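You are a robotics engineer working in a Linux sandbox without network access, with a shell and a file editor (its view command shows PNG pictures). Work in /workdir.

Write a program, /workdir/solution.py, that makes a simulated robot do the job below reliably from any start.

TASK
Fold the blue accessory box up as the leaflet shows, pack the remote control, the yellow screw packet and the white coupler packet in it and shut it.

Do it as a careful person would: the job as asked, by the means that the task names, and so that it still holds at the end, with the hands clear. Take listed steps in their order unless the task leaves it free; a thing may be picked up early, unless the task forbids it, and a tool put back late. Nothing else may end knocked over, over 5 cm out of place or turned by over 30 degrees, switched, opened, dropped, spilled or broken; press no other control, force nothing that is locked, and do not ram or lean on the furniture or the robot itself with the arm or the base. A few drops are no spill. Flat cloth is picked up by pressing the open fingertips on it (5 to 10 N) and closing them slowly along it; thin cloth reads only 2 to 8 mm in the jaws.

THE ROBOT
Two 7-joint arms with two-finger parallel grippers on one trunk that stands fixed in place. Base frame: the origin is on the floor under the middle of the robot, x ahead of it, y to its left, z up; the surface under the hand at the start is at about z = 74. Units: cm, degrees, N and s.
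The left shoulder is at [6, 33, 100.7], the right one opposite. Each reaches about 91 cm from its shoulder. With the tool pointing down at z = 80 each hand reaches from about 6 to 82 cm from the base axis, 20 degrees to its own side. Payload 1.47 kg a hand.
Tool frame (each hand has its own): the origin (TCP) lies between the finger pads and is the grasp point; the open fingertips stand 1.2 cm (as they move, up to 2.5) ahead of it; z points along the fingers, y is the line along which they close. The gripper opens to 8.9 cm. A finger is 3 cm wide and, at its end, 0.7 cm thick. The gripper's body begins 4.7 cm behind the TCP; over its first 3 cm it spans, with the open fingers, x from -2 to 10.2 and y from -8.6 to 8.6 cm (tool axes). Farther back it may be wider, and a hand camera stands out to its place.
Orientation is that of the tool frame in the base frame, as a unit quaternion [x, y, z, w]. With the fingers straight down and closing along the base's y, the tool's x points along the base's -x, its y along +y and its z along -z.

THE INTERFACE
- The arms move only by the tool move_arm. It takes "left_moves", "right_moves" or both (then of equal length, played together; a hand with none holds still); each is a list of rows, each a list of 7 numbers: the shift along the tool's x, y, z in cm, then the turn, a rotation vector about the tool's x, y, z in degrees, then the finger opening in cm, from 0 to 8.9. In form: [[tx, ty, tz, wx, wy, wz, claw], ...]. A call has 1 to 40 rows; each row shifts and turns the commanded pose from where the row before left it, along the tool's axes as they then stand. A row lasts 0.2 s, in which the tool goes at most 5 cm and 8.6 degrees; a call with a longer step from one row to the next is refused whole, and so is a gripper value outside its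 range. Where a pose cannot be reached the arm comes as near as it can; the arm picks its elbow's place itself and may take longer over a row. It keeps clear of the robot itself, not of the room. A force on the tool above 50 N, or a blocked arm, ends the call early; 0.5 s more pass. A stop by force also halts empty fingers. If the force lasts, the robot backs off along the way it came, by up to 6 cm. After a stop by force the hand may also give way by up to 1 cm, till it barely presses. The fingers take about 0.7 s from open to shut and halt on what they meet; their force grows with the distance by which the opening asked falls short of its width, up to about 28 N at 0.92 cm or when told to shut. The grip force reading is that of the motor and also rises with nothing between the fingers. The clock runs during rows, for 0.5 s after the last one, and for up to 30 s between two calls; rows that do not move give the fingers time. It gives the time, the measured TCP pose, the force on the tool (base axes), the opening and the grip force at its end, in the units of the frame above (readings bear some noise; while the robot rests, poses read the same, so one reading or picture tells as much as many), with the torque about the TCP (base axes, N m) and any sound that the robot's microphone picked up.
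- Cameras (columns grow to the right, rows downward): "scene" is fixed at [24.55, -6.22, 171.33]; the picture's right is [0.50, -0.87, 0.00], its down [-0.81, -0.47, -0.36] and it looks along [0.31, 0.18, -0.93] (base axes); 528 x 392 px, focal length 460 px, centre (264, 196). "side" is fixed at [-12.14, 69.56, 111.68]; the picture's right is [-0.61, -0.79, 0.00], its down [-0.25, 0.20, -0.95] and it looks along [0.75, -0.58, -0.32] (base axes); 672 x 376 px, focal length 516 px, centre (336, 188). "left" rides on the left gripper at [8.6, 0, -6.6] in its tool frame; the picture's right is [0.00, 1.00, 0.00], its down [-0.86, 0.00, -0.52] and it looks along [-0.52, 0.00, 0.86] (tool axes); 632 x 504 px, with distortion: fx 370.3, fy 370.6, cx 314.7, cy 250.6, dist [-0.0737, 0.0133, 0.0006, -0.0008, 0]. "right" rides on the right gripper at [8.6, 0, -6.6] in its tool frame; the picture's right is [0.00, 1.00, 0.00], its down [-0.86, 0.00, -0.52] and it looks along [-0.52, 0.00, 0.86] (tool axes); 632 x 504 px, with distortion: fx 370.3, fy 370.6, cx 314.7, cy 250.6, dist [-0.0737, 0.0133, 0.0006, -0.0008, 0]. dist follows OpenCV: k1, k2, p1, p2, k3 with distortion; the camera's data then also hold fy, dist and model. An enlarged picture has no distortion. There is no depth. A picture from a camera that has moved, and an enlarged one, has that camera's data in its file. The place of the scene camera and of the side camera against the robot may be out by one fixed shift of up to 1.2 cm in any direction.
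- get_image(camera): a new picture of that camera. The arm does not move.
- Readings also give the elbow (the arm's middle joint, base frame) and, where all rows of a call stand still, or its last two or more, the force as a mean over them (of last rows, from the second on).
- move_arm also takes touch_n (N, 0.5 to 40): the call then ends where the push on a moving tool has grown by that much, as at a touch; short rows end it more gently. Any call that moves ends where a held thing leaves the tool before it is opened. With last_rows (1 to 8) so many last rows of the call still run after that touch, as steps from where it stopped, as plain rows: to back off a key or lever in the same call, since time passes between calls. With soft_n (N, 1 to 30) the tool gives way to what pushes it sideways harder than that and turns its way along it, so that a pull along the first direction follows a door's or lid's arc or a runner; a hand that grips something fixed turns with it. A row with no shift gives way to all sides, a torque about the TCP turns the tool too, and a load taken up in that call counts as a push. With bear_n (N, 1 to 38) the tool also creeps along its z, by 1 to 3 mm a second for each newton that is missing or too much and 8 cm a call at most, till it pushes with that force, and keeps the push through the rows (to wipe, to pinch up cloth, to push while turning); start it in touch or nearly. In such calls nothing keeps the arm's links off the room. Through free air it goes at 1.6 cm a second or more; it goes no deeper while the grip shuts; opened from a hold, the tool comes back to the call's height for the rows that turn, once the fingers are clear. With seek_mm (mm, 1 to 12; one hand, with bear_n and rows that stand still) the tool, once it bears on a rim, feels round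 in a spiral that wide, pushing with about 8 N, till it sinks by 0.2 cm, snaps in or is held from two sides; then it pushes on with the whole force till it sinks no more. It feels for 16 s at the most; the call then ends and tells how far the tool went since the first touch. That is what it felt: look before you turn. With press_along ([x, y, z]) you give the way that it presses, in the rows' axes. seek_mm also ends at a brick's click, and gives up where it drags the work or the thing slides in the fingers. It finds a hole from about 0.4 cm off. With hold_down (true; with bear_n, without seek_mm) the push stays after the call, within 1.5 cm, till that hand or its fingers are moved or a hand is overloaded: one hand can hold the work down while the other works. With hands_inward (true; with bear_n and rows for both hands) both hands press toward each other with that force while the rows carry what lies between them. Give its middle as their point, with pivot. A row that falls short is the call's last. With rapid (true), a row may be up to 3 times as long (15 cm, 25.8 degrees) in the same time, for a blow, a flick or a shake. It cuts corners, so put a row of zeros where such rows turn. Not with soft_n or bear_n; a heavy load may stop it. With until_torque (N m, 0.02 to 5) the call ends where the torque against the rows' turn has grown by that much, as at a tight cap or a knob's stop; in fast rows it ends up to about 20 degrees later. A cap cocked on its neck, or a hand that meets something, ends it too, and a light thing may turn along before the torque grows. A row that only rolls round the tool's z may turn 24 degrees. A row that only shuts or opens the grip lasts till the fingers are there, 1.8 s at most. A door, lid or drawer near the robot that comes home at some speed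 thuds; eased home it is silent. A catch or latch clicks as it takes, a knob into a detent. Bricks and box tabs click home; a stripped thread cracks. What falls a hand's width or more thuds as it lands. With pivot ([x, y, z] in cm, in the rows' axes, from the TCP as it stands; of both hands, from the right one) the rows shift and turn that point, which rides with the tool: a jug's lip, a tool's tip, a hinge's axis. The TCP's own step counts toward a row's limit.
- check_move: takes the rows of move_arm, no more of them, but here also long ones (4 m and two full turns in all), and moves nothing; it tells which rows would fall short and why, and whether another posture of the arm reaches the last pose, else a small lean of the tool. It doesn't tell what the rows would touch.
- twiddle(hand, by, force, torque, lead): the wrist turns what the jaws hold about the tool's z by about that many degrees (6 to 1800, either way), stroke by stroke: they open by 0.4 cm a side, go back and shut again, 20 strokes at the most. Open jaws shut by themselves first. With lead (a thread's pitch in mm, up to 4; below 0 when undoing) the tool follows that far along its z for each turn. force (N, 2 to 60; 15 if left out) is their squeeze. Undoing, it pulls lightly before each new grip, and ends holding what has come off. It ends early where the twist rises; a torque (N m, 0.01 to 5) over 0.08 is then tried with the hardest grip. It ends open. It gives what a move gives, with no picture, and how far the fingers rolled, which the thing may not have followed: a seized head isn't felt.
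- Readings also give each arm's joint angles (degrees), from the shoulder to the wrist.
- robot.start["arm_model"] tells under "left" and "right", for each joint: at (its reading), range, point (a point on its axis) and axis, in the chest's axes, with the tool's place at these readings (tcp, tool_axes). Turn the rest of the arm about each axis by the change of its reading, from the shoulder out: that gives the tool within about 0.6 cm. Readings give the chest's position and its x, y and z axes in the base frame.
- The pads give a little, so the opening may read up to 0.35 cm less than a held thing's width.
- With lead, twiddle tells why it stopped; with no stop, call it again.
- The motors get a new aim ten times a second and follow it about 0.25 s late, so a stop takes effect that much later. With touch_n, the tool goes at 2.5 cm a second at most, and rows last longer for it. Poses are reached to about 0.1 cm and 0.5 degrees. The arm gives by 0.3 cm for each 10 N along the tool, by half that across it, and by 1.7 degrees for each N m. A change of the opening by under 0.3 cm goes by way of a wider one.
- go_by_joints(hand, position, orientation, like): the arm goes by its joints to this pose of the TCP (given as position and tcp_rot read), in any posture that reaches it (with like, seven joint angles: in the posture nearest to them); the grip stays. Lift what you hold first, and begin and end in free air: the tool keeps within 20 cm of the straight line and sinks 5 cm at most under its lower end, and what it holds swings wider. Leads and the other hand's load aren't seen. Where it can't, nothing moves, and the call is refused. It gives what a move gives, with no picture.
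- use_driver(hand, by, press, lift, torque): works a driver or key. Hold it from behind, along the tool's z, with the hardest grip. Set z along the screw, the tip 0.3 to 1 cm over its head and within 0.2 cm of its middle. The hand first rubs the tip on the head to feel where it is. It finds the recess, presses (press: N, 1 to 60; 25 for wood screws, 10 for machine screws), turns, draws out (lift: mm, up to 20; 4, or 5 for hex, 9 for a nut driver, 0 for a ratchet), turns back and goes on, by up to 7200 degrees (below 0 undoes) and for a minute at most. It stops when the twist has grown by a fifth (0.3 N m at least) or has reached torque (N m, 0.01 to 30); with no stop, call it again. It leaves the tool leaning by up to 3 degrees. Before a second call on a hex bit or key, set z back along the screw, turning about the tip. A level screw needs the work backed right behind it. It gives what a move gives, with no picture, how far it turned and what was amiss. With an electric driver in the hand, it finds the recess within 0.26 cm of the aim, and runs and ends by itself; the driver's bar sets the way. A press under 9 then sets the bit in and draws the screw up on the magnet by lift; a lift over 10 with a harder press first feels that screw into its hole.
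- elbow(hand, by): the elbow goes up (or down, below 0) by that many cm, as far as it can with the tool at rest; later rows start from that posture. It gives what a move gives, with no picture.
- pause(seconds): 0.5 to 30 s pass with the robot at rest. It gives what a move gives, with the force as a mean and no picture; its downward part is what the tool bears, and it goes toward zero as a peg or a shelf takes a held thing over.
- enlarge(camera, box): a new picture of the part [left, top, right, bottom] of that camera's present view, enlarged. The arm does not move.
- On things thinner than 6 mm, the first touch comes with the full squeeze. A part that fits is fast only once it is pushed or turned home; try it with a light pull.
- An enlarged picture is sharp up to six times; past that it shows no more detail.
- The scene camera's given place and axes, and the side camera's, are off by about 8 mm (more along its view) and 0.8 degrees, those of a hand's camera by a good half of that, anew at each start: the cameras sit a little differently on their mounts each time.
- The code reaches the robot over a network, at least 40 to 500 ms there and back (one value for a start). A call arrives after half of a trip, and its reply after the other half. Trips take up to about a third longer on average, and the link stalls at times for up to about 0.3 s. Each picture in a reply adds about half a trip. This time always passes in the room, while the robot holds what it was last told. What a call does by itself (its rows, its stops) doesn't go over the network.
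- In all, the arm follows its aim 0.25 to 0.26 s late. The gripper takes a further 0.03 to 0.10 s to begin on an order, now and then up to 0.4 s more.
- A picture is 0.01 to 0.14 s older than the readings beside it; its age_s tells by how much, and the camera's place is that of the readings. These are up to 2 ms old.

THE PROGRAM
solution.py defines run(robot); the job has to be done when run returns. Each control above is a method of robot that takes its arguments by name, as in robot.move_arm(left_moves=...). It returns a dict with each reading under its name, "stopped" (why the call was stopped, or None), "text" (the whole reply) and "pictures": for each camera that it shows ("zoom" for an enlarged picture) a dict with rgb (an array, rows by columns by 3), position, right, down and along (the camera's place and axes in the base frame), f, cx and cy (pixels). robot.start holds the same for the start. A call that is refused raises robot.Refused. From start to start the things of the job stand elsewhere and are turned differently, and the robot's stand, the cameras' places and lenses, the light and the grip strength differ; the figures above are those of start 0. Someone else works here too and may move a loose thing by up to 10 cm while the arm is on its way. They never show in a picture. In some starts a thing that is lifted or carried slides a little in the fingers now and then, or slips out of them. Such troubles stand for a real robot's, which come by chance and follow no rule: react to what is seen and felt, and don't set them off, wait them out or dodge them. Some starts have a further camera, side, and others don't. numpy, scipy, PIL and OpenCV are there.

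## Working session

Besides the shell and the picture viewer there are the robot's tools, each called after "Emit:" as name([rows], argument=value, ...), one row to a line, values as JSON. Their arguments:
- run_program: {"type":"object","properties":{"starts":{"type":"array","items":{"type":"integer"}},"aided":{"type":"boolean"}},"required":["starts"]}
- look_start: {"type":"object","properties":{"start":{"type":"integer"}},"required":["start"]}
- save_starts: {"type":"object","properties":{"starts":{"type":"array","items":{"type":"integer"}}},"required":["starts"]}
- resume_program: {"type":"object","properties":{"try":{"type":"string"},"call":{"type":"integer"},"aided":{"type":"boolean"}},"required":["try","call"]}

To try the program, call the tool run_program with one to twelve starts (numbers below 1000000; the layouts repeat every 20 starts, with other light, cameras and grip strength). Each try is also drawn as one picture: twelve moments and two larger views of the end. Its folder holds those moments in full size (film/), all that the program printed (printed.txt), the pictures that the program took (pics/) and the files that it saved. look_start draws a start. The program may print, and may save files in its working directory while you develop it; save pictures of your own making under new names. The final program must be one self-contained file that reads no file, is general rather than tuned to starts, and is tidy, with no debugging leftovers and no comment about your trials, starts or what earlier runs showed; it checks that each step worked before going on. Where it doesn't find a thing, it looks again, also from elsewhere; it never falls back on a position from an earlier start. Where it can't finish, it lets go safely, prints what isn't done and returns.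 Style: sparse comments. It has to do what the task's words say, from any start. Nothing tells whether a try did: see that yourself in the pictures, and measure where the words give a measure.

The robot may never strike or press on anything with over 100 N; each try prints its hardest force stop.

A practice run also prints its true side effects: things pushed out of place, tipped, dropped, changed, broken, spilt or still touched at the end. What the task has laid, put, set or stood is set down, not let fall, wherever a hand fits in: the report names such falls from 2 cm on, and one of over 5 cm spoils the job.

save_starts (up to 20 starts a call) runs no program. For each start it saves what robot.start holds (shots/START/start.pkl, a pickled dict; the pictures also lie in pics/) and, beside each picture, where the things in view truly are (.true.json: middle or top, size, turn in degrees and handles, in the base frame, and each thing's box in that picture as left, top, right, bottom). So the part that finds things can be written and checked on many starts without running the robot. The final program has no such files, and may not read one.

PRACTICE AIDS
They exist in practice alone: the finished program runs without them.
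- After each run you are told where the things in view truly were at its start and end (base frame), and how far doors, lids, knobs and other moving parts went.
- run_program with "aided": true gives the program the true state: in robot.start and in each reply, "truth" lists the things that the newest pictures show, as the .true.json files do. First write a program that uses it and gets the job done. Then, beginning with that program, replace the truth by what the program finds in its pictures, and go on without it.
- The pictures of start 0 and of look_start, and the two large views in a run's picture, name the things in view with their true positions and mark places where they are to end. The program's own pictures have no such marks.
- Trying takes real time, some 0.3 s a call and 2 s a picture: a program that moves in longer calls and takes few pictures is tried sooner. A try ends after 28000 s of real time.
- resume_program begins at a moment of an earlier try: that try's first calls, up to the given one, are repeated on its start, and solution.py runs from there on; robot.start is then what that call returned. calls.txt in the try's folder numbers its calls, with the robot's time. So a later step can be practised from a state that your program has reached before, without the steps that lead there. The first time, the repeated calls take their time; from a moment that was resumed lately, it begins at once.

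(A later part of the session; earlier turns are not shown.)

```bash
cd /workdir; cat p1.py; cat dev.py; cat solution.py; cat tools/log.py tools/rv.py
```

```text
def blank():
    """Each panel's parent and outline; the outline's closing edge is the crease to the parent."""
    def across(*half):
        return [*half, *[(u, -v) for u, v in half[::-1]]]

    def along(s, *half):
        return [*[(u, s * v) for u, v in half], *[(-u, s * v) for u, v in half[::-1]]]

    ear = [(6.52, 9.5), (6.58, 15.13), (11.65, 15.13), (13, 12.7), (13.24, 9.5)]
    wing = [(13.7, 8.7), (13.8, 9.3), (14.35, 10.97), (15.6, 12.6), (17.1, 13.9), (18.85, 15.03), (22.48, 15.03), (24.75, 8.7)]
    panels = {'floor': (None, across((-6.15, 9.83), (6.15, 9.83))),
              'front': ('floor', across((-6.15, 9.5), (-13.4, 9.5))),
              'back': ('floor', across((6.15, 9.5), (13.45, 9.5))),
              'lid': ('back', across((13.45, 8.7), (25.4, 8.7))),
              'flap': ('lid', across((25.4, 8.27), (30, 8.22), (31.4, 7.65), (32.03, 6.4)))}
    for s, side in HAND.items():
        panels[side + ' front ear'] = 'front', [(-u, s * v) for u, v in ear]
        panels[side + ' back ear'] = 'back', [(u, s * v) for u, v in ear]
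        panels[side + ' wing'] = 'lid', [(u, s * v) for u, v in wing]
        panels[side + ' outer'] = 'floor', along(s, (6.25, 9.83), (6.25, 17.14))
        panels[side + ' rim'] = side + ' outer', along(s, (5.85, 17.14), (5.85, 17.8))
        panels[side + ' inner'] = side + ' rim', along(s, (5.85, 17.8), (5.57, 24.81))
    return panels


class Card:
    """The blank as a tree of convex slabs. Its state is x, y, yaw and a fold angle for each panel."""

    def __init__(self):
        panels = blank()
        self.names = list(panels)
        self.parents = [self.names.index(parent or 'floor') for parent, _ in panels.values()]
        self.outlines = [np.pad(outline, ((0, 0), (0, 1))) for _, outline in panels.values()]
        self.planes, self.painted = np.zeros((len(panels), 10, 4)), np.ones((len(panels), 10), bool)
        self.planes[:] = 0, 0, 1, CARD / 2
        self.planes[:, 9, 2] = -1
        self.hinges, marks = [], []
        for i, outline in enumerate(self.outlines):
            for k, (a, b) in enumerate(zip(outline, np.roll(outline, -1, 0))):
                out = unit(np.cross(b - a, Z))
                out *= np.sign(out @ (a - outline.mean(0)))
                self.planes[i, k] = *out, out @ a
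                beyond = ((a + b) / 2 + 0.05 * out)[:2]
                self.painted[i, k] = any(cv2.pointPolygonTest(np.float32(o[:, :2]), beyond, False) > 0 for o in self.outlines)
                n = max(1, round(np.linalg.norm(b - a) / 0.8))
                marks += [[i, *(a + (b - a) * (j + 0.5) / n + face * Z), *unit(b - a)] for j in range(n) for face in (CARD / 2, -CARD / 2)]
            self.hinges.append(np.cross(Z, out))
        marks = np.array(marks)
        self.owner, self.marks, self.tangents = marks[:, 0].astype(int), marks[:, 1:4], marks[:, 4:]

    def frames(self, state):
        R, t = [rot(Z, state[2])], [np.array([*state[:2], TABLE + CARD / 2])]
        folds = Rot.from_rotvec(self.hinges * state[3:, None], degrees=True).as_matrix()
        for parent, outline, fold in list(zip(self.parents, self.outlines, folds))[1:]:
            R.append(R[parent] @ fold)
            t.append(t[parent] + (R[parent] - R[-1]) @ outline[0])
        return np.array(R), np.array(t)

    def points(self, state, which=slice(None)):
        R, t = self.frames(state)
        return np.einsum('nij,nj->ni', R[self.owner[which]], self.marks[which]) + t[self.owner[which]]

    def cast(self, R, t, eye, rays):
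        """The depth at which each ray first meets the card, and whether the card is blue there."""
        normals = np.einsum('pij,pkj->pki', R, self.planes[..., :3])
        room = self.planes[..., 3] + np.einsum('pki,pi->pk', normals, t - eye)
        slope = (np.float32(rays) @ np.float32(normals.reshape(-1, 3).T)).reshape(len(rays), *room.shape) + np.float32(1e-9)
        depth = np.float32(room) / slope
        enter, leave = np.where(slope < 0, depth, 0), np.where(slope > 0, depth, np.inf).min(2)
        hits = np.where(enter.max(2) < leave, enter.max(2), np.inf)
        n, panel = np.arange(len(rays)), hits.argmin(1)
        return hits[n, panel], self.painted[panel, enter[n, panel].argmax(1)] & np.isfinite(hits[n, panel])

    def match(self, state, view, offset, reach, which=None):
        """Pairs the marks that should lie on a border of the blue with the nearest such border in the picture."""
        R, t = self.frames(state)
        eye, axes = view.frame(offset)
        points = self.points(state)
        px, depth = view.project(points, offset)
        wanted = (depth > 5) & (px > 3).all(1) & (px < view.size - 4).all(1)
        i = np.flatnonzero(wanted if which is None else wanted & which)
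        step = view.project(points[i] + 0.1 * np.einsum('nij,nj->ni', R[self.owner[i]], self.tangents[i]), offset)[0] - px[i]
        normal = step[:, ::-1] * [1, -1] / (np.linalg.norm(step, axis=1, keepdims=True) + 1e-9)
        (d0, blue0), (d1, blue1) = [self.cast(R, t, eye, view.rays(px[i] + k * normal, axes)) for k in (-0.3, 0.3)]
        keep = (blue0 != blue1) & (np.minimum(d0, d1) > depth[i] - 0.5)
        i, normal = i[keep], (normal * np.where(blue0, 1, -1)[:, None])[keep]
        scale = depth[i] / view.f
        offsets = np.maximum(reach / scale, 2)[:, None] * np.linspace(-1, 1, 41)
        blue = view.sample(view.blue, px[i, None] + offsets[..., None] * normal[:, None])
        a, b = blue[:, :-1], blue[:, 1:]
        with np.errstate(all='ignore'):
            crossing = np.where((a > 0) & (b <= 0), offsets[:, :-1] + np.diff(offsets) * a / (a - b), np.inf)
        shift = crossing[np.arange(len(i)), np.abs(crossing).argmin(1)]
        found = np.isfinite(shift)
        i, normal, scale, shift = i[found], normal[found], scale[found], shift[found]
        tint = view.sample(view.tint, px[i, None] + (shift[:, None] + np.arange(-3, 4))[..., None] * normal[:, None])
        fall = np.nan_to_num(np.diff(tint)).clip(None, -1e-3) ** 2
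        shift += fall @ np.arange(-2.5, 3) / fall.sum(1)
        return i, normal * scale[:, None], px[i] + shift[:, None] * normal, np.r_[shift * scale, np.full((~found).sum(), np.inf)]


class View:
    def __init__(self, camera, picture):
        self.camera, self.f, self.centre = camera, picture['f'], np.array([picture['cx'], picture['cy']]) - 0.5
        self.position = np.array(picture['position'], float)
        self.axes = np.column_stack([picture['right'], picture['down'], picture['along']])
        rgb = np.float32(picture['rgb'])
        if 'dist' in picture:
            K = [np.array([[self.f, 0, self.centre[0]], [0, fy, self.centre[1]], [0, 0, 1]]) for fy in (picture['fy'], self.f)]
            rgb = cv2.undistort(rgb, K[0], np.array(picture['dist'], float), None, K[1])
        self.rgb, self.size = cv2.GaussianBlur(rgb, (0, 0), 0.6), np.array(rgb.shape[1::-1])
        r, g, b = np.moveaxis(self.rgb, 2, 0)
        self.blue = np.minimum(b - r, 2.5 * (b - g)) / (r + g + b + 40) - 0.08
        self.tint = b - r

    def frame(self, offset):
        return self.position + self.axes @ offset[:3], self.axes @ Rot.from_rotvec(offset[3:], degrees=True).as_matrix()

    def project(self, points, offset):
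        eye, axes = self.frame(offset)
        p = (points - eye) @ axes
        return self.centre + self.f * p[..., :2] / np.maximum(p[..., 2:], 1e-3), p[..., 2]

    def rays(self, px, axes):
        return np.pad((px - self.centre) / self.f, ((0, 0), (0, 1)), constant_values=1) @ axes.T

    def sample(self, image, px):
        if not px.size:
            return np.zeros(px.shape[:2] + image.shape[2:])
        return cv2.remap(image, np.float32(px), None, cv2.INTER_LINEAR, borderValue=(np.nan,) * 3)


CAMERAS = ['scene', 'left', 'right']
MOUNT_SPREAD = [[1, 1, 1.5, 0.8, 0.8, 0.8]] + 2 * [[0.4, 0.4, 0.4, 0.45, 0.45, 0.45]]


class Tracker:
    """Keeps the card's state and the cameras' mounting errors, fitted to pictures."""

    def __init__(self):
        self.card = Card()
        self.state, self.offsets = np.zeros(3 + len(self.card.names)), np.zeros((3, 6))

    def index(self, panel):
        return 3 + self.card.names.index(panel)

    def __getitem__(self, panel):
        return self.state[self.index(panel)]

    def __setitem__(self, panel, angle):
        self.state[self.index(panel)] = angle

    def offset(self, view):
        return self.offsets[CAMERAS.index(view.camera)]

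    def support(self, views, reach, state=None, which=None):
        state = self.state if state is None else state
        misses = np.concatenate([self.card.match(state, v, self.offset(v), reach, which)[3] for v in views])
        return np.clip(1 - (misses / reach) ** 2, 0, 1).sum()

    def search(self, view):
        """Slides and turns the card's silhouette over a plan view of the blue."""
        grid = np.stack([*np.meshgrid(np.arange(0, 110, 0.5), np.arange(-50, 70, 0.5)), np.full((240, 220), TABLE)], -1)
        blue = np.float32(view.sample(view.blue, view.project(grid, self.offset(view))[0]) > 0)
        eye, best = view.frame(self.offset(view))[0], (-np.inf,)
        for yaw in range(-60, 61, 3):
            shape = np.zeros((141, 141), np.float32)
            for outline, R, t in zip(self.card.outlines, *self.card.frames(np.r_[self.state[:2], yaw, self.state[3:]])):
                p = outline @ R.T + t - eye
                p = (eye + p * (TABLE - eye[2]) / p[:, 2:])[:, :2] - self.state[:2]
                cv2.fillPoly(shape, [np.int32(np.round(2 * p + 70))], 1)
            score = cv2.filter2D(blue, -1, 2 * shape - cv2.dilate(shape, np.ones((7, 7))), borderType=cv2.BORDER_CONSTANT) / shape.sum()
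            best = max(best, (score.max(), *grid.reshape(-1, 3)[score.argmax(), :2], yaw))
        if best[0] > 0.3:
            self.state[:3] = best[1:]
        return best[0] > 0.3

    def sweep(self, views, panel, angles):
        """Takes the angle of a panel that the pictures support best."""
        riders = [self.card.names.index(panel)]
        for i, parent in enumerate(self.card.parents):
            riders += [i] * (parent in riders)

        def support(angle):
            self[panel] = angle
            return self.support(views, 0.4, which=np.isin(self.card.owner, riders))
        self[panel] = max(angles, key=support)

    def fit(self, views, spread, reach=1.0, calibrate=False):
        """Robust Gauss-Newton fit; spread tells how far each part of the state may be off."""
        n = len(self.state)
        spread = np.r_[spread, np.ravel(MOUNT_SPREAD) * calibrate]
        prior = np.r_[self.state, np.zeros(self.offsets.size)]
        free = np.flatnonzero(spread)
        for reach in np.r_[np.geomspace(reach, 0.25, 6), 0.25]:
            pairs = [(v, *self.card.match(self.state, v, self.offset(v), reach)[:3]) for v in views]

            def misses(x):
                points, offsets = self.card.points(x[:n]), x[n:].reshape(3, 6)
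                return np.concatenate([((v.project(points[i], offsets[CAMERAS.index(v.camera)])[0] - px) * normal).sum(1)
                                       for v, i, normal, px in pairs])
            x = np.r_[self.state, self.offsets.ravel()]
            r = misses(x)
            J = np.column_stack([(misses(x + 1e-3 * np.eye(len(x))[k]) - r) / 1e-3 for k in free])
            change = np.zeros(len(free))
            for k in (1, 0.5, 0.3):
                w = 1 / ((r + J @ change) ** 2 + (k * reach) ** 2) / 4
                H = J.T @ (J * w[:, None]) + np.diag(spread[free] ** -2.0)
                change = np.linalg.solve(H, (prior - x)[free] / spread[free] ** 2 - J.T @ (w * r))
            x[free] += change
            self.state, self.offsets = x[:n], x[n:].reshape(3, 6)
        self.doubt = np.zeros(len(x))
        self.doubt[free] = np.sqrt(np.diag(np.linalg.inv(H)))
        self.shares = [np.mean(np.abs(np.r_[self.card.match(self.state, v, self.offset(v), 0.3)[3], 1]) < 0.2) for v in views]
        return min(self.shares) if calibrate else max(self.shares)

    def candidates(self, view, name, near, radius, z):
        """Places and directions where a plan view roughly looks like one of the goods."""
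        length, width, height = GOODS[name]
        steps = np.arange(-radius - 7, radius + 7, 1 / 3)
        plan = steps + 1j * steps[:, None]
        grid = np.stack([plan.real + near[0], plan.imag + near[1], np.full(plan.shape, z + height)], -1)
        rgb = np.log(np.nan_to_num(view.sample(view.rgb, view.project(grid, self.offset(view))[0]), nan=100) + 10)
        grey = cv2.GaussianBlur(rgb[..., 1] - rgb[..., 2] if 'yellow' in name else rgb.min(2), (0, 0), 0.6)
        patch, scores = (np.arange(-19, 20) + 1j * np.arange(-19, 20)[:, None]) / 3, []
        for az in range(0, 360, 8):
            p = patch * np.exp(-1j * np.radians(az))
            out = np.maximum(abs(p.real) - length / 2, abs(p.imag) - width / 2)
            weight = out < 0.9 * ('packet' in name)
            weight = weight / weight.sum()
            pattern = cv2.GaussianBlur(np.where(out < 0, print_of(name, p), -0.7), (0, 0), 0.6)
            pattern -= (pattern * weight).sum()
            spread = (cv2.filter2D(grey ** 2, -1, weight) - cv2.filter2D(grey, -1, weight) ** 2).clip(0.003)
            scores.append(cv2.filter2D(grey, -1, pattern * weight) / np.sqrt(spread * (pattern ** 2 * weight).sum()))
        score = np.max(scores, 0) * (abs(plan) < radius)
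        for _ in range(6):
            best = np.unravel_index(score.argmax(), score.shape)
            if score[best] > 0.3:
                yield *grid[best][:2], z, 8 * np.argmax(scores, 0)[best]
            score[abs(plan - plan[best]) < 1] = 0

    def settle(self, view, name, x, y, z, az, floors, shift, turn):
        """Moves the print and outline of one of the goods to where they match best."""
        length, width, height = GOODS[name]
        k = np.linspace(-1, 1, 7)
        tries = np.stack(np.meshgrid(x + shift * k, y + shift * k, floors, az + turn * k[::2]), -1).reshape(-1, 4)

        def sampled(p):
            p = p * np.exp(1j * np.radians(tries[:, 3:]))
            p = np.stack([p.real + tries[:, :1], p.imag + tries[:, 1:2], 0 * p.real + tries[:, 2:3] + height], -1)
            return np.log(view.sample(view.rgb, view.project(p, self.offset(view))[0]) + 10)

        border = np.array([[[t * length + 0.5j * s * width, 1j * s], [0.5 * s * length + 1j * t * width, s]]
                           for t in np.linspace(-0.42, 0.42, 10) for s in (1, -1)]).reshape(-1, 2)
        blur = max(0.1, shift / 5)
        score = np.nan_to_num(np.linalg.norm(sampled(border @ [1, blur]) - sampled(border @ [1, -blur]), axis=2)).clip(0, 0.5).mean(1)
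        face = length * np.linspace(-0.48, 0.48, 42) + 1j * width * np.linspace(-0.48, 0.48, 21)[:, None]
        grey = sampled(face.ravel())[..., 1].reshape(-1, *face.shape)
        grey[np.isnan(grey)] = np.nanmean(np.r_[grey.ravel(), 4])
        pair = [a.reshape(-1, 7, 3, 21, 2).mean((2, 4)) for a in (grey, print_of(name, face))]
        for axis in ((1, 2), 2):
            a, b = [c - c.mean(axis, keepdims=True) for c in pair]
            score += (a * b).sum((1, 2)) / np.sqrt((a ** 2 + 1e-3).sum((1, 2)) * (b ** 2).sum())
        return score.max(), *tries[score.argmax()]

    def find(self, view, name, near, radius, floors):
        """Middle of the underside and direction of one of the goods, lying level on one of the floors."""
        fits = [self.settle(view, name, *place, floors, 0.6, 6) for place in self.candidates(view, name, near, radius, floors[0])]
        score, x, y, z, az = max(fits, default=np.zeros(5))
        self.quality = np.sort([f[0] for f in fits] + [0, 0])[:-3:-1]
        if score < 1.45:
            return None
        return np.array(self.settle(view, name, x, y, z, az, floors, 0.2, 1.5)[1:])


def print_of(name, p):
    """The brightness of the top of one of the goods at places given as complex numbers."""
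    length, width, _ = GOODS[name]
    a, b = p.real, p.imag
    if 'remote' in name:
        keys = (np.hypot((a + 0.25) % 1.1 - 0.55, (b + 0.55) % 1.1 - 0.55) < 0.28) & (abs(a + 2.45) < 2.2) & (abs(b) < 1.6)
        return 1.0 * (keys | (abs(abs(p - 1.5) - 0.85) < 0.35)) - 0.7 * ((abs(a) > 5.15) | (abs(b) > 1.7))
    b_band = abs(b - width / 2 + 0.78)
    return 0.5 * ((abs(a) < 1.4) & (b_band < 0.3)) - ((abs(a) < length / 2 - 0.2) & (b_band < 0.6)) - 0.3 * ((abs(a) < 1.5) & (abs(b + 0.45) < 0.7))


import sys, cv2, pickle, os, time, glob, json; sys.path.insert(0,'/workdir')
from main import *
import main
np.set_printoptions(precision=2, suppress=True, linewidth=200)
KEY={'fw':'front','bw':'back','l':'lid','tf':'flap'}
for c,h in(('l','left'),('r','right')): KEY.update({c+'fe':h+' front ear',c+'be':h+' back ear',c+'lw':h+' wing',c+'ow':h+' outer',c+'wt':h+' rim',c+'iw':h+' inner'})
def key(n): return ''.join(w[0] for w in n[19:].split())
import builtins
LINES=[]
def print(*a):
    LINES.append(' '.join(map(str,a)))
class Spy:
    def __init__(s,r): s.r=r; s.start=r.start; s.n=0; s.log=[('start',{},{a:b for a,b in r.start.items() if a not in('pictures','truth')})]; s.Refused=r.Refused; s.tr={}; s.pics=[]; s.t0=time.time()
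    def __getattr__(s,k):
        f=getattr(s.r,k)
        def g(**kw):
            s.n+=1; o=f(**kw)
            if k not in('get_image','enlarge'):
                s.log.append((k,kw,{a:b for a,b in o.items() if a not in('pictures','truth')},s.n,{(key(t['name']) if 'now' in t else t['name'][:3]):(t['now'] if 'now' in t else [*t['centre'],t['yaw']+90,t['tilt']]) for t in o.get('truth') or [] if 'now' in t or 'centre' in t and t['name'][:3] in('blu','yel','whi','rem')})); s.tr={}
                e=[l for l in o['text'].split('\n') if not l.startswith(('stops so far','t:','left_','right_','chest','left joints','right joints'))]
                if e and 'changed by as much' not in e[0]: print('   >>',s.n,' '.join(e).replace('out of reach, approached as far as the arm can','short').replace('; the commanded pose is now the measured one','').replace('the arm would','')[:150])
            else:
                p=dict(next(iter(o['pictures'].values()))); p['rgb']=cv2.imencode('.png',p['rgb'])[1]; s.pics.append((kw['camera'],p))
            s.tr.update({t['name']:t for t in o.get('truth') or []})
            return o
        return g
class Dev(Job):
    peep=False; fix=True; quiet=()
    def __init__(s,robot,n0=0):
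        r=Spy(robot); r.n=n0; s.rec=[]; s.mem={}
        if 'scene' not in robot.start.get('pictures',{}): r.start=dict(robot.start,pictures=robot.get_image(camera='scene')['pictures'])
        super().__init__(r)
    def true(s):
        T=s.robot.tr; b=T.get('blue accessory box'); A={KEY[key(n)]:t['now'] for n,t in T.items() if 'now' in t and n.startswith('blue')}
        return (np.r_[b['centre'][:2],b['yaw']+90] if b else None),A
    def look(s,*a,**k):
        s.prior=s.seen.state.copy(); s.robot.pics=s.robot.pics[-1:] if k.get('views') else []
        return super().look(*a,**k)
    def note(s,tag,h=None,extra=None):
        o=f'[{s.robot.n}] {tag}:'; S=s.seen; inv={v:k for k,v in KEY.items()}
        if extra is None:
            for k in ([h] if h else HAND): o+=f' {HAND[k][0]}{s.at(k,True)[:3].round(1)} F{s.force(k).round()} g{s.opening(k):.2f}'+(f" {s.last[HAND[k]+'_finger_force']:.0f}N" if s.opening(k)>.1 else '')
            if s.peep and (s.peep is True or tag in s.peep): s.robot.get_image(camera='scene')
            P,A=s.true(); ch={k:v for k,v in A.items() if abs(v-s.mem.get(k,0))>(0.9 if k in('front','back') else 2.5)}; s.mem.update(ch)
            o+=' '+' '.join(f'{inv[k]}={v:.0f}' for k,v in ch.items())
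            if P is not None and abs(P-S.state[:3]).max()>0.6: o+=f' box{(P-S.state[:3]).round(1)}'
            if tag not in s.quiet: print(o)
            return
        P,A=s.true(); T=dict(s.robot.tr)
        s.rec.append(dict(tag=tag,n=s.robot.n,pics=s.robot.pics,truth=T,prior=getattr(s,'prior',None),state=S.state.copy(),offsets=S.offsets.copy(),extra=extra,goods=dict(s.goods),
                          p=dict(s.p),R=dict(s.R),gap=dict(s.gap))); s.robot.pics=[]
        if tag in('look','survey'):
            o+=f' {S.state[:3].round(1)} sh{np.round(S.shares,1)}'
            if P is not None:
                e=S.state[:3]-P; o+=f' e{e.round(2)}'
                if s.fix and (abs(e[:2]).max()>0.6 or abs(e[2])>2): o+=' FIXED'; S.state[:3]=P; s.adopt()
            for k in S.card.names[1:]:
                if k in A and (k in extra or abs(A[k]-S[k])>(2 if k in('front','back') else 5)) or k in extra: o+=f' {inv[k]}={S[k]:.1f}/{A.get(k,np.nan):.0f}'
                if s.fix and k in A and abs(A[k]-S[k])>(4 if k in('front','back') else 9): o+='!'; S[k]=A[k]
            s.mem.update(A)
        else:
            for name,place,*_ in ([(n,s.goods.get(n)) for n in extra] if tag=='goods' else [extra]):
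                t=T.get(name); o+=f' {name[:3]}'
                if place is None: o+=' NONE'
                elif tag in('held','stowed'): o+=f' {s.local(place[:3]).round(2)} az{place[3]-S.state[2]:.0f}'
                if t:
                    g=np.r_[t['centre'][:2],t['foot_top_z'][0],t['yaw']+90]
                    if place is None: o+=str(g)
                    else:
                        e=place-g; e[3]=(e[3]+90)%180-90; o+=f' e{e.round(1)}'
                        if s.fix and tag!='held' and (abs(e[:3]).max()>(2 if tag=='goods' else 0.6) or abs(e[3])>8): o+=' FIXED'; place[:]=g
                    if t['tilt']: o+=f" tilt{t['tilt']}"
        print(o)
    def save(s):
        pickle.dump(s.robot.log,open('log.pkl','wb')); pickle.dump(s.rec,open('rec.pkl','wb')); print('t',s.last['t'],'real',round(time.time()-s.robot.t0))
    def restore(s,run,n):
        r=[x for x in pickle.load(open(glob.glob(f'/workdir/runs/{run}*/rec.pkl')[0],'rb')) if x['n']<=n][-1]
        s.seen.state,s.seen.offsets,s.goods=r['state'],r['offsets'],r['goods']; s.adopt()
        L=[x for x in pickle.load(open(glob.glob(f'/workdir/runs/{run}*/log.pkl')[0],'rb'))[1:] if x[3]<=n]
        for k in HAND:
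            g=[x[1][HAND[k]+'_moves'][-1][6] for x in L if HAND[k]+'_moves' in x[1]]
            if g: s.gap[k]=g[-1]
class Dry(Job):
    def __init__(s,robot):
        super().__init__(robot); s.T=robot.things
        def find(view,name,near,radius,floors):
            t=s.T[name]
            return np.r_[t['centre'][:2],75,t['yaw']+90] if radius>10 else np.r_[near[:2],floors[0],s.seen.state[2]]
        b=s.T['blue accessory box']
        def search(v): s.seen.state[:3]=*b['centre'][:2],b['yaw']+90; return True
        s.light=True; s.slid=lambda *a:0; s.holds=lambda w:True; s.seen.find=find; s.seen.search=search; s.seen.fit=lambda *a,**k:1
    def view(s,c): return None
    def close_up(s,p): return None
    def look(s,*a,**k): return 0
    def opening(s,k):
        g=super().opening(k); return 0.2 if g<0.05 else g+1 if sys._getframe(1).f_code.co_name=='pick' else g
    def note(s,tag,*a): s.clicks+=tag=='pressed'
    def land(s,k): pass
def guarded(j,f):
    try: f()
    except GiveUp as e: print('GIVEUP',e)
    finally:
        if hasattr(j,'save'): j.save(); open('dbg.txt','w').write('\n'.join(LINES)+'\n'); builtins.print('\n'.join(LINES[-3:]))
import sys,os; sys.path.insert(0,'/workdir')
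from dev import *
def run(robot):
    j=Dry(robot) if os.environ.get('FAKE') else Dev(robot)
    if not os.environ.get('FAKE'): j.light=[t for t in robot.start['truth'] if t['name']=='blue accessory box'][0]['yaw']+90<10
    guarded(j,j.work)
# log.py RUNDIR from to : calls with pose, force and (if logged) truth changes
import pickle,sys,numpy as np
np.set_printoptions(precision=1,suppress=True,linewidth=220)
L=pickle.load(open(f'/workdir/runs/{sys.argv[1]}/log.pkl','rb')); mem={}
for e in L[1:]:
    k,kw,o,n=e[:4]; T=e[4] if len(e)>4 else {}
    ch={a:b for a,b in T.items() if np.abs(np.array(b)-mem.get(a,0)).max()>(0.9 if np.ndim(b)==0 else 0.15)}; mem.update(ch)
    if int(sys.argv[2])<=n<=int(sys.argv[3]):
        hs=[h for h in('left','right') if h+'_moves' in kw or kw.get('hand')==h]
        print(n,'t%.0f'%o['t'],k[:4],'bear%s'%kw['bear_n'] if 'bear_n' in kw else '',*[f"{h[0]}{'*%d'%len(kw.get(h+'_moves',[])) if h in hs else ''}{np.array(o[h+'_position'])} F{np.array(o[h+'_ft_force']).round()} g{o[h+'_finger_gap']:.1f}" for h in('left','right') if h in hs or len(sys.argv)>4],(o['stopped'] or '')[:60],*[f'{a}={np.round(b,1) if np.ndim(b) else round(b)}' for a,b in ch.items()])
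# replay recorded looks offline: rv.py RUN [n ...] draws overlays to /tmp/m.png
import sys,glob,pickle,time; sys.path.insert(0,'/workdir')
from dev import *; from builtins import print
def load(run): return pickle.load(open(glob.glob(f'/workdir/runs/{run}*/rec.pkl')[0],'rb'))
def views(r): return [View(c,dict(p,rgb=cv2.imdecode(p['rgb'],1))) for c,p in r['pics']]
def tracker(r):
    T=Tracker(); T.state=r['state'].copy(); T.offsets=r['offsets'].copy(); return T
def truth(r):
    T=r['truth']; b=T.get('blue accessory box'); return (np.r_[b['centre'][:2],b['yaw']+90] if b else None),{KEY[key(n)]:t['now'] for n,t in T.items() if 'now' in t and n.startswith('blue')}
def draw(T,v,k=1):
    im=cv2.resize(np.uint8(np.clip(v.rgb[...,::-1],0,255)),None,fx=k,fy=k,interpolation=cv2.INTER_CUBIC); o=T.offset(v)
    px,d=v.project(T.card.points(T.state),o)
    for p in px[d>5]:
        if abs(p).max()<5000: cv2.circle(im,tuple(np.int32(((p+.5)*k-.5)*16)),4,(255,0,255),-1,cv2.LINE_AA,4)
    i,n,q,m=T.card.match(T.state,v,o,0.3)
    for p,e in zip(px[i],m[np.isfinite(m)]): cv2.circle(im,tuple(np.int32(((p+.5)*k-.5)*16)),20,(0,255,0) if abs(e)<.08 else (0,255,255) if abs(e)<.16 else (0,0,255),-1,cv2.LINE_AA,4)
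    return im
def sheet(ims,cols=3,w=600,h=480,f='/tmp/m.png'):
    o=[]
    for i in ims:
        k=min(w/i.shape[1],h/i.shape[0]); i=cv2.resize(i,None,fx=k,fy=k,interpolation=cv2.INTER_AREA)[:h,:w]; o.append(np.pad(i,((0,h-i.shape[0]),(0,w-i.shape[1]),(0,0))))
    o+=[o[0]*0]*(-len(o)%cols); cv2.imwrite(f,np.vstack([np.hstack(o[i:i+cols]) for i in range(0,len(o),cols)]))
if __name__=='__main__':
    R=load(sys.argv[1]); ims=[]
    for r in R:
        if str(r['n']) in sys.argv[2:]:
            for v in views(r):
                im=draw(tracker(r),v) if not os.environ.get('RAW') else np.uint8(v.rgb[...,::-1]).copy(); cv2.putText(im,f"{r['n']} {v.camera}",(5,20),0,0.7,(0,255,255),2); ims.append(im)
    sheet(ims,int(os.environ.get('COLS',3)))
```

```bash
cd /workdir; cut -c1-230 runs/047_start0/dbg.txt
```

```text
[17] survey: [38.7 15.7  1.3] sh[1.  0.9 0.9 0.9 0.9] e[-0.05  0.1   0.27]
[18] goods: yel e[-0.   0.2  0.  -0.5] whi e[0.  0.2 0.  0.5] rem e[0.1 0.3 0.  0.5]
[20] look: [38.7 15.7  1.3] sh[0.7] e[-0.04  0.09  0.27]
[25] look: [38.7 15.7  1.4] sh[0.7 0.9] e[0.01 0.08 0.36]
[29] pried: r[-11.7  -7.1   5.3] F[-14.  -7.   9.] g0.00 fw=44 box[ 0.1 -0.1  0.6]
[32] look: [38.7 15.6  1.8] sh[0.7 0.5] e[-0.07  0.01 -0.24] fw=19.1/18
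[34] front over: r[-4.5 -7.   4.9] F[-4. -0. -0.] g0.00 fw=116
   >> 36 stopped in row 3 (left hand): the held thing left the tool
[39] look: [38.7 15.6  1.7] sh[0.8 0.7] e[-0.06  0.02 -0.28] fw=59.1/59
[43] pinched: l[-6.   2.9  3.5] F[-1. -1.  6.] g0.27 25N fw=90
[46] landed: l[-6.2  3.1  3.5] F[ 0. -1.  3.] g0.27 25N 
[52] back 88: l[ 6.3  3.1 15.8] F[-2. -1.  8.] g0.29 25N fw=8 bw=89 box[6.1 0.3 0.3]
[54] back 112: l[11.9  3.1 14.8] F[ 1. -1.  6.] g0.26 25N fw=-8 bw=112 box[8.8 0.4 0.3]
[55] back over: l[16.2  3.2 11.8] F[ 0. -0.  6.] g0.26 25N fw=-24 bw=136 box[10.4  0.6  0.3]
[56] back home: l[ 4.5  3.2 16.4] F[ 1.  0. -0.] g0.26 26N fw=-3 bw=75 box[6.8 0.4 0.3]
[57] back home: l[-6.2  2.8  3.8] F[-1.  0.  1.] g0.26 25N fw=89 bw=60 box[-0.  -0.3 -0.7]
[60] landed: l[-6.2  3.   3.5] F[ 0. -1.  2.] g0.32 25N  box[-0.  -0.  -0.7]
[63] look: [38.7 15.6  1.6] sh[0.7 0.5 0.7] e[-0.02  0.04  0.64] bw=60.9/61
[71] landed: l[-6.1  3.   3.5] F[ 1. -1.  5.] g0.28 25N 
[75] look: [43.1 14.2  0.2] sh[0.5 0.6 0.5] e[0.   0.13 0.2 ] bw=62.0/62
[77] ear over: r[-3.1 -6.3  2.3] F[ 1. -0.  1.] g0.00 rfe=166 bw=64
[80] nudged: r[  7.1 -11.4  12.8] F[0. 0. 0.] g0.00 bw=92 rfe=91
[81] nudge off: r[ 13.6 -22.   10.5] F[ 0.  0. -0.] g0.00 bw=67
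[83] ear over: r[ 4.9 -6.1  3.2] F[-1. -0.  1.] g0.00 rbe=156 bw=55 box[-0.  -0.1  0.8]
[87] landed: l[-6.2  2.8  3.4] F[0. 2. 3.] g0.28 25N bw=58 rbe=85
[89] nudged: r[  7.1 -11.4  12.7] F[ 0. -0.  0.] g0.00 bw=92
[90] nudge off: r[ 13.6 -21.9  10.5] F[0. 1. 0.] g0.00 bw=73
[94] look: [43.  14.3 -0.2] sh[0.4 0.7 0.6] e[ 0.04  0.25 -0.17] rfe=90.9/91 rbe=87.7/85
[97] ears open: r[ 0.6 -9.5  2.1] F[-1. -1.  1.] g3.42 0N 
[98] ears pinched: r[ 0.6 -9.6  2. ] F[ 0. -1.  0.] g0.34 25N rbe=91
[99] drag: l[-6.2  2.8  3.4] F[1. 1. 3.] g0.30 25N r[ 0.6 -9.3  1.9] F[-1. -3. 11.] g0.36 26N rfe=94
[100] drag: l[-6.2  2.8  3.4] F[1. 2. 4.] g0.30 24N r[ 0.6 -9.2  1.8] F[-3. -4. 19.] g0.40 26N fw=91 rbe=95 bw=74
[101] upright: r[ 0.5 -9.1  1.6] F[-4. -2. 19.] g0.40 25N fw=92 bw=77 box[-0.1 -0.2  1.2]
[105] look: [43.  14.2  0.9] sh[0.6 0.6 0.8] e[ 0.08  0.12 -0.12] fw=92.0/92 bw=77.8/77 rbe=89.3/96
[107] ear over: l[-3.1  6.1  2.2] F[ 1.  2. -0.] g0.00 lfe=146 rbe=102 rfe=103 bw=82 box[-0.3 -1.   4.1]
[110] ear over: l[4.  6.2 2.9] F[-2. -0.  0.] g0.00 lbe=172 lfe=108 box[-0.2 -0.9  3.1]
[115] look: [42.9 13.4  4.6] sh[0.6 0.6 0.9] e[0.05 0.06 0.56] lfe=108.2/nan lbe=94.5/94 rbe=94.7/103
[119] rolled: l[-2.4 22.4  5.5] F[ 0. -1.  0.] g0.00 r[ 0.2 -9.6  0.5] F[1. 2. 4.] g0.32 25N rbe=89 rfe=90 row=15 bw=90
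[120] side 60: l[-2.3 16.6 10.4] F[0. 1. 0.] g0.00 r[ 0.6 -9.2  0.3] F[-3. -3. 11.] g0.32 25N liw=7 row=0 lwt=7 low=58 lfe=89
[122] roll 120: l[-2.3  7.9  5.5] F[-1.  3.  5.] g4.70 3N lwt=68 liw=54 low=90 fw=91
[124] squeezed: l[-2.4  9.6  1.5] F[1. 4. 1.] g0.96 3N liw=114 lwt=65 lbe=90
[125] pressed: l[-2.4  9.6  1.1] F[-16.  12.  40.] g1.00 5N liw=111 lwt=69
[127] relaxed: l[-2.3  9.5  1.9] F[ 1. -1.  1.] g3.02 0N liw=104 lwt=62
[128] squeezed: l[-2.4  9.6  1.4] F[0. 3. 2.] g0.92 2N liw=118
   >> 129 stopped in row 8 (left hand): the force on the tool passed its limit at 52 N (the readings are from after the stop)
[129] pressed: l[-2.1  9.6  1.2] F[-16.  11.  43.] g0.92 3N liw=113 lwt=67
[131] relaxed: l[-2.2  9.5  1.6] F[ 0. -1.  1.] g3.05 0N liw=108 lwt=59
[132] squeezed: l[-2.3  9.5  1.3] F[-1.  1.  1.] g0.97 9N liw=119 box[ 0.6 -0.1 -0.6]
   >> 133 heard: click, click
[133] pressed: l[-2.   9.4  0.9] F[-11.   7.  32.] g0.97 4N liw=98 lwt=83 box[ 0.7 -0.1 -0.6]
[140] rolled: l[-2.3  9.9  1.7] F[-1. -0. -1.] g0.91 24N r[ -2.3 -22.7   3.7] F[0. 0. 0.] g0.01 
[141] side 60: l[-2.2  9.5  1.7] F[-0.  2. -0.] g0.91 24N r[ -2.2 -16.6  10.3] F[-0. -1.  0.] g0.01 riw=6 rwt=6 row=55
[143] roll 120: r[-2.2 -7.9  5.4] F[-1.  0.  3.] g4.69 1N rwt=99 riw=29 row=90
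[145] squeezed: r[-2.3 -9.3  1.6] F[-0.  1.  5.] g1.10 7N riw=110 rwt=69
[146] pressed: r[-2.2 -9.1  1.2] F[-3. -0. 13.] g1.21 7N 
[148] relaxed: r[-2.3 -9.5  1.7] F[-1.  1.  0.] g3.02 0N riw=102 rwt=78 box[ 0.6  0.  -0.6]
   >> 149 heard: click, click stopped in row 9 (right hand): the held thing left the tool
[150] squeezed: r[-2.3 -9.4  1.5] F[-1.  5.  3.] g1.00 3N riw=98 rwt=82
[159] landed: l[-2.3  9.6  1. ] F[1. 0. 4.] g0.92 24N  box[0.6 0.  0. ]
[163] look: [43.5 21.1 -0. ] sh[0.8] e[-0.03  0.17 -0.03] bw=90.1/nan lfe=108.2/90!
[164] goods: yel e[0.  0.2 0.  0.5] whi e[0.  0.2 0.  0.5] rem e[0.1 0.2 0.  0.5]
[166] found: yel e[0.  0.1 0.  0.5]
[169] gripped: r[ 17.5 -30.6   2.1] F[ 0. -0. -0.] g4.59 25N 
   >> 170 stopped in row 7 (right hand): the held thing left the tool
[172] stowed: yel NONE[60.8 -9.4 75.   8. ]
[175] goods: yel e[-0.1  0.1  0.  -0.5]
[177] found: yel e[-0.1  0.1  0.   0.5]
[180] gripped: r[ 17.2 -30.3   2. ] F[-0.  0. -0.] g4.60 24N 
[184] look: [43.5 21.1 -0.1] sh[0.5 0.4] e[-0.04  0.15 -0.08]
[184] held: yel [-0.34  2.62  9.52] az1 e[-0.2 -0.  -0.4  0.9]
[186] down: r[0.5 2.6 1.9] F[ 1. -1.  0.] g4.60 25N 
[190] stowed: yel [0.53 5.33 0.3 ] az356 e[-0.   0.1  0.  -0.5]
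[192] found: whi e[0.  0.2 0.  1.5]
[195] gripped: r[ 18.5 -37.9   1.9] F[-0.  0. -0.] g4.12 23N 
[199] look: [43.4 21.2 -0.4] sh[0.6 0.5] e[-0.06  0.18 -0.35] rfe=114.2/90! rbe=94.7/90
[199] held: whi [-0.32 -2.33  9.52] az1 e[ 0.   0.2 -0.3  0.6]
[201] down: r[ 0.4 -2.3  1. ] F[-1. -0.  3.] g4.12 23N 
[205] stowed: whi [ 0.5  -5.86  0.3 ] az4 e[0.  0.1 0.  0.5]
[207] found: rem e[0.2 0.2 0.  0.5]
[210] gripped: r[ 16.5 -23.2   2.2] F[-0. -0. -0.] g4.00 26N 
[214] look: [43.3 20.7  0.1] sh[0.7 0.6] e[0.04 0.15 0.1 ]
[214] held: rem [-0.24  0.64  9.17] az-1 e[ 0.2  0.2 -0.1  0.1]
[216] down: r[0.4 0.  1.3] F[1. 1. 2.] g4.00 26N 
[219] stowed: rem [0.47 0.13 0.3 ] az0 e[0.2 0.1 0.  0.5]
[222] look: [43.4 20.7  0.2] sh[0.9] e[0.07 0.15 0.21]
[224] pinched: l[-6.1  3.1  3.4] F[-0.  0.  1.] g0.28 25N 
[227] landed: l[-6.2  3.   3.4] F[-1.  1.  4.] g0.28 25N 
[231] landed: l[-6.1  3.1  3.4] F[ 1. -0. -2.] g0.28 26N 
[233] flap held: r[ 7.1 -4.5 23.7] F[-0.  0.  0.] g0.33 25N fw=90
[239] wing over: r[ 6.1 -5.2 14.4] F[-0. -1. -0.] g1.41 1N rlw=165 tf=56 box[ 0.1 -0.1  1. ]
[246] look: [43.5 15.  -1.8] sh[0.8] e[0.07 0.25 0.22] tf=55.8/56 rlw=88.4/nan
[248] pinched: r[-6.2 -2.8  3.6] F[-1.  0.  2.] g0.26 26N rlw=88
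[251] landed: r[-6.1 -3.1  3.6] F[-0. -1.  2.] g0.26 25N 
[254] wing over: l[ 6.1  5.4 14.4] F[-0.  1.  0.] g1.23 2N llw=164
[261] look: [43.5 14.8 -1.8] sh[0.8] e[0.01 0.2  0.24] llw=89.0/88 lwt=87.8/81
[262] backed: l[7.7 6.9 5.6] F[ 1.  1. -0.] g0.00 
[265] lid: r[-1.3 -2.  12.1] F[-1. -1.  4.] g5.61 4N tf=117 l=40 bw=91
[266] lid: r[-1.7 -1.9 10.4] F[-1. -1.  6.] g5.80 2N l=51
[267] lid: r[-1.8 -2.   9.7] F[ 0. -1.  4.] g5.90 4N l=57 box[ 0.1 -0.3  0.8]
[268] lid: r[-2.8 -2.1  8.8] F[1. 1. 2.] g5.73 4N l=65
[269] lid down: r[-5.8 -1.8  6.9] F[-2. -3. 13.] g7.51 8N tf=94 l=84 fw=85 box[-2.  -0.2 -1.2]
   >> 270 stopped in row 3 (right hand): the held thing left the tool
[277] look: [41.5 14.8 -2. ] sh[0.5 0.4] e[-0.02  0.16 -0.01] l=46.9/84! lwt=88.1/81
t 645.7 real 1543
```

```bash
cd /workdir; ls runs/047_start0 runs/047_start0/film; python tools/log.py 047_start0 260 280 b; cut -c1-200 runs/047_start9/dbg.txt
```

```text
runs/047_start0:
calls.txt
dbg.txt
film
film.png
log.pkl
pics
printed.txt
rec.pkl
solution.py

runs/047_start0/film:
00_0s.png
01_23s.png
02_54s.png
03_91s.png
04_116s.png
05_148s.png
06_193s.png
07_246s.png
08_313s.png
09_444s.png
10_554s.png
11_646s.png
260 t612 go_b  l[ 38.  46. 103.] F[ 0. -0.  0.] g5.7 r*0[ 40. -30. 103.] F[ 0. -1. -1.] g5.0 
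262 t617 move  l*16[51.8 23.1 81.5] F[ 1.  1. -0.] g0.0 r[ 40. -30. 103.] F[ 0.  1. -0.] g5.0 
263 t622 move  l[51.8 23.1 81.5] F[1. 0. 0.] g0.0 r*19[48.2 12.7 99.6] F[-0. -0. -0.] g6.5 
264 t624 move  l[51.8 23.1 81.5] F[ 1.  1. -1.] g0.0 r*7[47.4 12.7 94.1] F[-1.  2.  2.] g5.1  tf=108 l=4
265 t627 move  l[51.8 23.1 81.5] F[ 0.  0. -0.] g0.0 r*14[41.6 12.9 88.2] F[-1. -1.  4.] g5.6  tf=117 l=40 bw=91
266 t628 move  l[51.8 23.1 81.5] F[ 0. -1. -0.] g0.0 r*3[41.1 12.9 86.4] F[-1. -1.  6.] g5.8  tf=119 l=51
267 t629 move  l[51.8 23.1 81.5] F[-0.  0. -0.] g0.0 r*2[40.8 12.9 85.6] F[ 0. -1.  4.] g5.9  blu=[43.6 14.5 74.1 -1.   0. ] rem=[43.9 14.7 75.1 -2.   0. ] whi=[44.   8.8 75.1  3.   0. ] tf=117 l=57
268 t630 move  l[51.8 23.1 81.5] F[-0.  0.  0.] g0.0 r*2[39.8 12.8 84.8] F[1. 1. 2.] g5.7  blu=[43.  14.4 74.1 -2.   0. ] rem=[43.2 14.6 75.1 -2.   0. ] yel=[43.6 20.  75.1 -5.   0. ] whi=[43.3  8.7 75.1  2.   0. ] tf=116 l=65
269 t633 move  l[51.8 23.1 81.5] F[ 1.  1. -0.] g0.0 r*11[37.  13.2 82.4] F[-2. -2. 14.] g7.5  blu=[41.5 14.6 74.1 -3.   0. ] rem=[41.8 14.8 75.1 -3.   0. ] yel=[42.3 20.3 75.1 -6.   0. ] whi=[41.8  8.8 75.1  1.   0. ] tf=94 l=84 fw=85 riw=98
270 t634 move  l*6[53.4 23.7 81.9] F[0. 1. 0.] g0.0 r*6[36.6 13.3 84.1] F[-0.  1.  2.] g7.1 stopped in row 3 (right hand): the held thing left the tool; blu=[41.5 14.6 74.1 -2.   0. ] rem=[41.8 14.8 75.1 -2.   0. ] whi=[41.8  8.8 75.1  2.   0. ]
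271 t636 move  l*5[54.2 32.8 89.6] F[0. 0. 0.] g0.0 r*5[36.2 12.8 95.4] F[-0.  0. -0.] g7.0 
272 t641 move  l[54.2 32.7 89.6] F[-0.  0. -0.] g0.0 r*22[ 40.2 -30.1 103.2] F[1. 1. 0.] g7.0 
273 t642 go_b  l[54.2 32.7 89.6] F[ 1.  0. -0.] g0.0 r*0[ 40.  -30.1 103. ] F[0. 1. 0.] g7.0 
274 t645 move  l*10[ 38.2  46.  103.9] F[1. 1. 0.] g0.0 r[ 40. -30. 103.] F[-0. -0.  0.] g7.0 
275 t646 go_b  l*0[ 38.  46. 103.] F[0. 1. 0.] g0.0 r[ 40. -30. 103.] F[-0.  0.  0.] g7.0 
[17] survey: [53.2 10.  -3.2] sh[1.  0.8 0.9 0.8 0.9] e[ 0.03  0.09 -0.24]
[18] goods: yel e[-0.   0.2  0.   0.5] whi e[-0.   0.1  0.  -0.5] rem e[-0.1  0.2  0.  -0.5]
[20] look: [53.2 10.  -3.2] sh[0.7] e[ 0.04  0.08 -0.23]
[25] look: [53.4  9.9 -3.1] sh[0.8 0.9] e[-0.02  0.09 -0.12]
[29] pried: r[-11.8  -7.    5.3] F[-15.  -3.   9.] g0.03 fw=44
[32] look: [53.4  9.9 -3. ] sh[0.7 0.5] e[0.   0.07 0.01] fw=17.5/18
[34] front over: r[-4.5 -7.1  4.8] F[-4.  0. -0.] g0.03 fw=117
   >> 36 stopped in row 3 (left hand): the held thing left the tool
[39] look: [53.3  9.9 -3.1] sh[0.7 0.8] e[-0.01  0.01 -0.12] fw=59.6/59
[43] pinched: l[-5.9  2.9  3.8] F[-3. -0.  9.] g0.29 25N fw=90
[46] landed: l[-6.1  3.   3.8] F[-0. -1.  3.] g0.29 25N 
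[50] landed: l[-6.1  3.   3.8] F[-0. -0.  2.] g0.29 25N 
[56] back 88: l[ 6.1  3.1 16. ] F[-3.  3.  8.] g0.30 25N fw=9 bw=88 box[ 6.  -0.2  0.1]
[58] back 112: l[11.8  3.1 15.1] F[1. 1. 8.] g0.30 25N fw=-7 bw=111 box[ 8.6 -0.4  0.1]
[59] back over: l[16.1  2.9 12. ] F[ 1. -0.  7.] g0.31 25N fw=-25 bw=136 box[10.2 -0.6  0.1]
[60] back home: l[ 4.6  2.9 16.7] F[ 0. -1. -1.] g0.28 25N fw=-2 bw=73 box[ 7.1 -0.4  0.1]
[61] back home: l[-6.2  3.   3.8] F[-2.  1.  3.] g0.28 25N fw=90 bw=59
[64] landed: l[-6.2  3.   3.8] F[ 0. -1.  1.] g0.28 25N bw=61
[67] look: [46.7 10.4 -3.3] sh[0.7 0.3 0.7] e[ 0.04  0.14 -0.32] bw=61.1/61
[75] landed: l[-6.1  2.7  3.8] F[-1. -1.  4.] g0.28 25N 
[79] look: [45.4 14.   0.3] sh[0.4 0.5 0.4] e[0.05 0.13 0.32] bw=62.2/62
[81] ear over: r[-3.2 -6.3  2.5] F[ 1. -0.  1.] g0.03 rfe=165 bw=63
[84] nudged: r[  7.  -11.4  12.7] F[0. 0. 0.] g0.03 bw=92 rfe=91
[85] nudge off: r[ 13.5 -21.9  10.4] F[-1.  1. -1.] g0.03 bw=69
[87] ear over: r[ 4.8 -6.   3.3] F[-1. -1.  1.] g0.03 rbe=155 bw=56 box[-0.1 -0.   0.7]
[91] landed: l[-6.2  2.9  3.6] F[ 0. -1.  3.] g0.28 25N bw=59 rbe=85
[93] nudged: r[  7.  -11.4  12.8] F[ 0. -0.  0.] g0.03 bw=92
[94] nudge off: r[ 13.8 -21.8  10.6] F[ 0. -0. -0.] g0.03 bw=69
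[98] look: [45.3 14.3  0. ] sh[0.4 0.6 0.4] e[-0.02  0.18  0.04] rfe=91.7/91 rbe=85.9/85
[101] ears open: r[ 0.7 -9.5  2.2] F[-1.  1.  0.] g3.42 0N bw=67
[102] ears pinched: r[ 0.7 -9.5  2.3] F[ 0. -1.  1.] g0.33 25N rbe=91
[103] drag: l[-6.2  2.6  3.6] F[1. 1. 2.] g0.33 25N r[ 0.7 -9.3  2.2] F[-1. -2. 12.] g0.39 25N rfe=94 rbe=94 box[-0.1 -0.2  1. ]
[104] drag: l[-6.2  2.6  3.6] F[2. 1. 1.] g0.33 25N r[ 0.6 -9.2  2. ] F[-4. -3. 18.] g0.38 26N bw=70 box[-0.1 -0.2  1. ]
[105] upright: r[ 0.5 -9.2  1.6] F[-5. -4. 18.] g0.38 26N fw=92 bw=74 box[-0.1 -0.2  1. ]
[109] look: [45.3 14.2  0.6] sh[0.5 0.6 0.9] e[ 0.12  0.11 -0.4 ] fw=92.2/92 bw=76.5/76 l=19.4/0! llw=-12.9/0! rlw=-9.3/1!
[111] ear over: l[-3.3  6.2  2.2] F[2. 1. 0.] g0.00 lfe=172 bw=88 box[-0.  -0.   2.4]
[114] ear over: l[4.  6.1 2.9] F[-1.  0.  0.] g0.00 lbe=172 lfe=99 box[ 0.1 -0.   1.4]
[119] look: [45.5 14.3  1.7] sh[0.6 0.7 1. ] e[ 0.09 -0.03 -0.33] lfe=100.0/nan lbe=95.3/nan
[123] rolled: l[-2.4 22.4  5.8] F[ 0. -1.  1.] g0.00 r[ 0.3 -9.3  0.4] F[-4. -0. 16.] g0.32 24N row=15
[124] side 60: l[-2.4 16.6 10.5] F[0. 1. 1.] g0.00 r[ 0.6 -9.5  0.3] F[-6. -6. 23.] g0.32 25N rfe=91 liw=6 row=0 lwt=6 low=58 box[ 0.3 -0.1 -0.7]
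[126] roll 120: l[-2.2  7.4  7.3] F[-11.   1.  33.] g5.50 26N lwt=71 liw=21 lfe=95 low=90 lbe=94 box[ 0.4 -0.1 -0.7]
   >> 127 stopped in row 13 (left hand): the force on the tool passed its limit at 52 N (the readings are from after the stop)
   >> 128 stopped in row 12 (left hand): the force on the tool passed its limit at 53 N (the readings are from after the stop)
[128] squeezed: l[-1.7  9.   3.9] F[-5.  3. 10.] g3.00 7N liw=34 fw=91 box[ 0.6 -0.4 -0.7]
   >> 129 stopped in row 17 (left hand): the force on the tool passed its limit at 54 N (the readings are from after the stop)
[129] pressed: l[-1.6  9.1  3.7] F[-2.  1.  6.] g3.00 13N lwt=89 liw=18 box[ 0.6 -0.3 -0.7]
   >> 130 stopped in row 2 (left hand): the force on the tool passed its limit at 52 N (the readings are from after the stop)
[131] relaxed: l[-0.9  8.8  3.8] F[-1.  0.  6.] g3.57 4N  box[ 1.  -0.5 -1.7]
   >> 132 stopped in row 12 (left hand): the force on the tool passed its limit at 53 N (the readings are from after the stop)
[132] squeezed: l[-1.   8.8  3.7] F[-4.  3.  6.] g3.01 6N  box[ 0.9 -0.6 -0.7]
   >> 133 stopped in row 15 (left hand): the force on the tool passed its limit at 53 N (the readings are from after the stop)
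[133] pressed: l[-0.9  8.9  3.7] F[-3.  2.  6.] g3.01 14N  box[ 1.  -0.6 -0.7]
   >> 134 stopped in row 2 (left hand): the force on the tool passed its limit at 62 N (the readings are from after the stop)
[135] relaxed: l[-0.2  8.7  3.8] F[-1.  1.  5.] g3.50 2N rbe=91 bw=87 box[ 1.4 -0.7 -1.7]
[136] squeezed: l[-0.4  8.8  3.6] F[13. -4. 40.] g3.00 11N lfe=92 lwt=98 lbe=92 box[ 1.3 -0.7 -1.7]
   >> 137 stopped in row 3 (left hand): the force on the tool passed its limit at 54 N (the readings are from after the stop)
[137] pressed: l[-0.4  8.8  3.7] F[-3.  2.  5.] g2.99 10N lwt=89 box[ 1.3 -0.7 -1.7]
   >> 138 stopped in row 2 (left hand): the force on the tool passed its limit at 61 N (the readings are from after the stop)
[139] relaxed: l[0.3 8.6 3.7] F[-2.  0.  5.] g3.45 5N  box[ 1.7 -0.7 -2.7]
GIVEUP the left wall did not lock
t 354.2 real 1012
```

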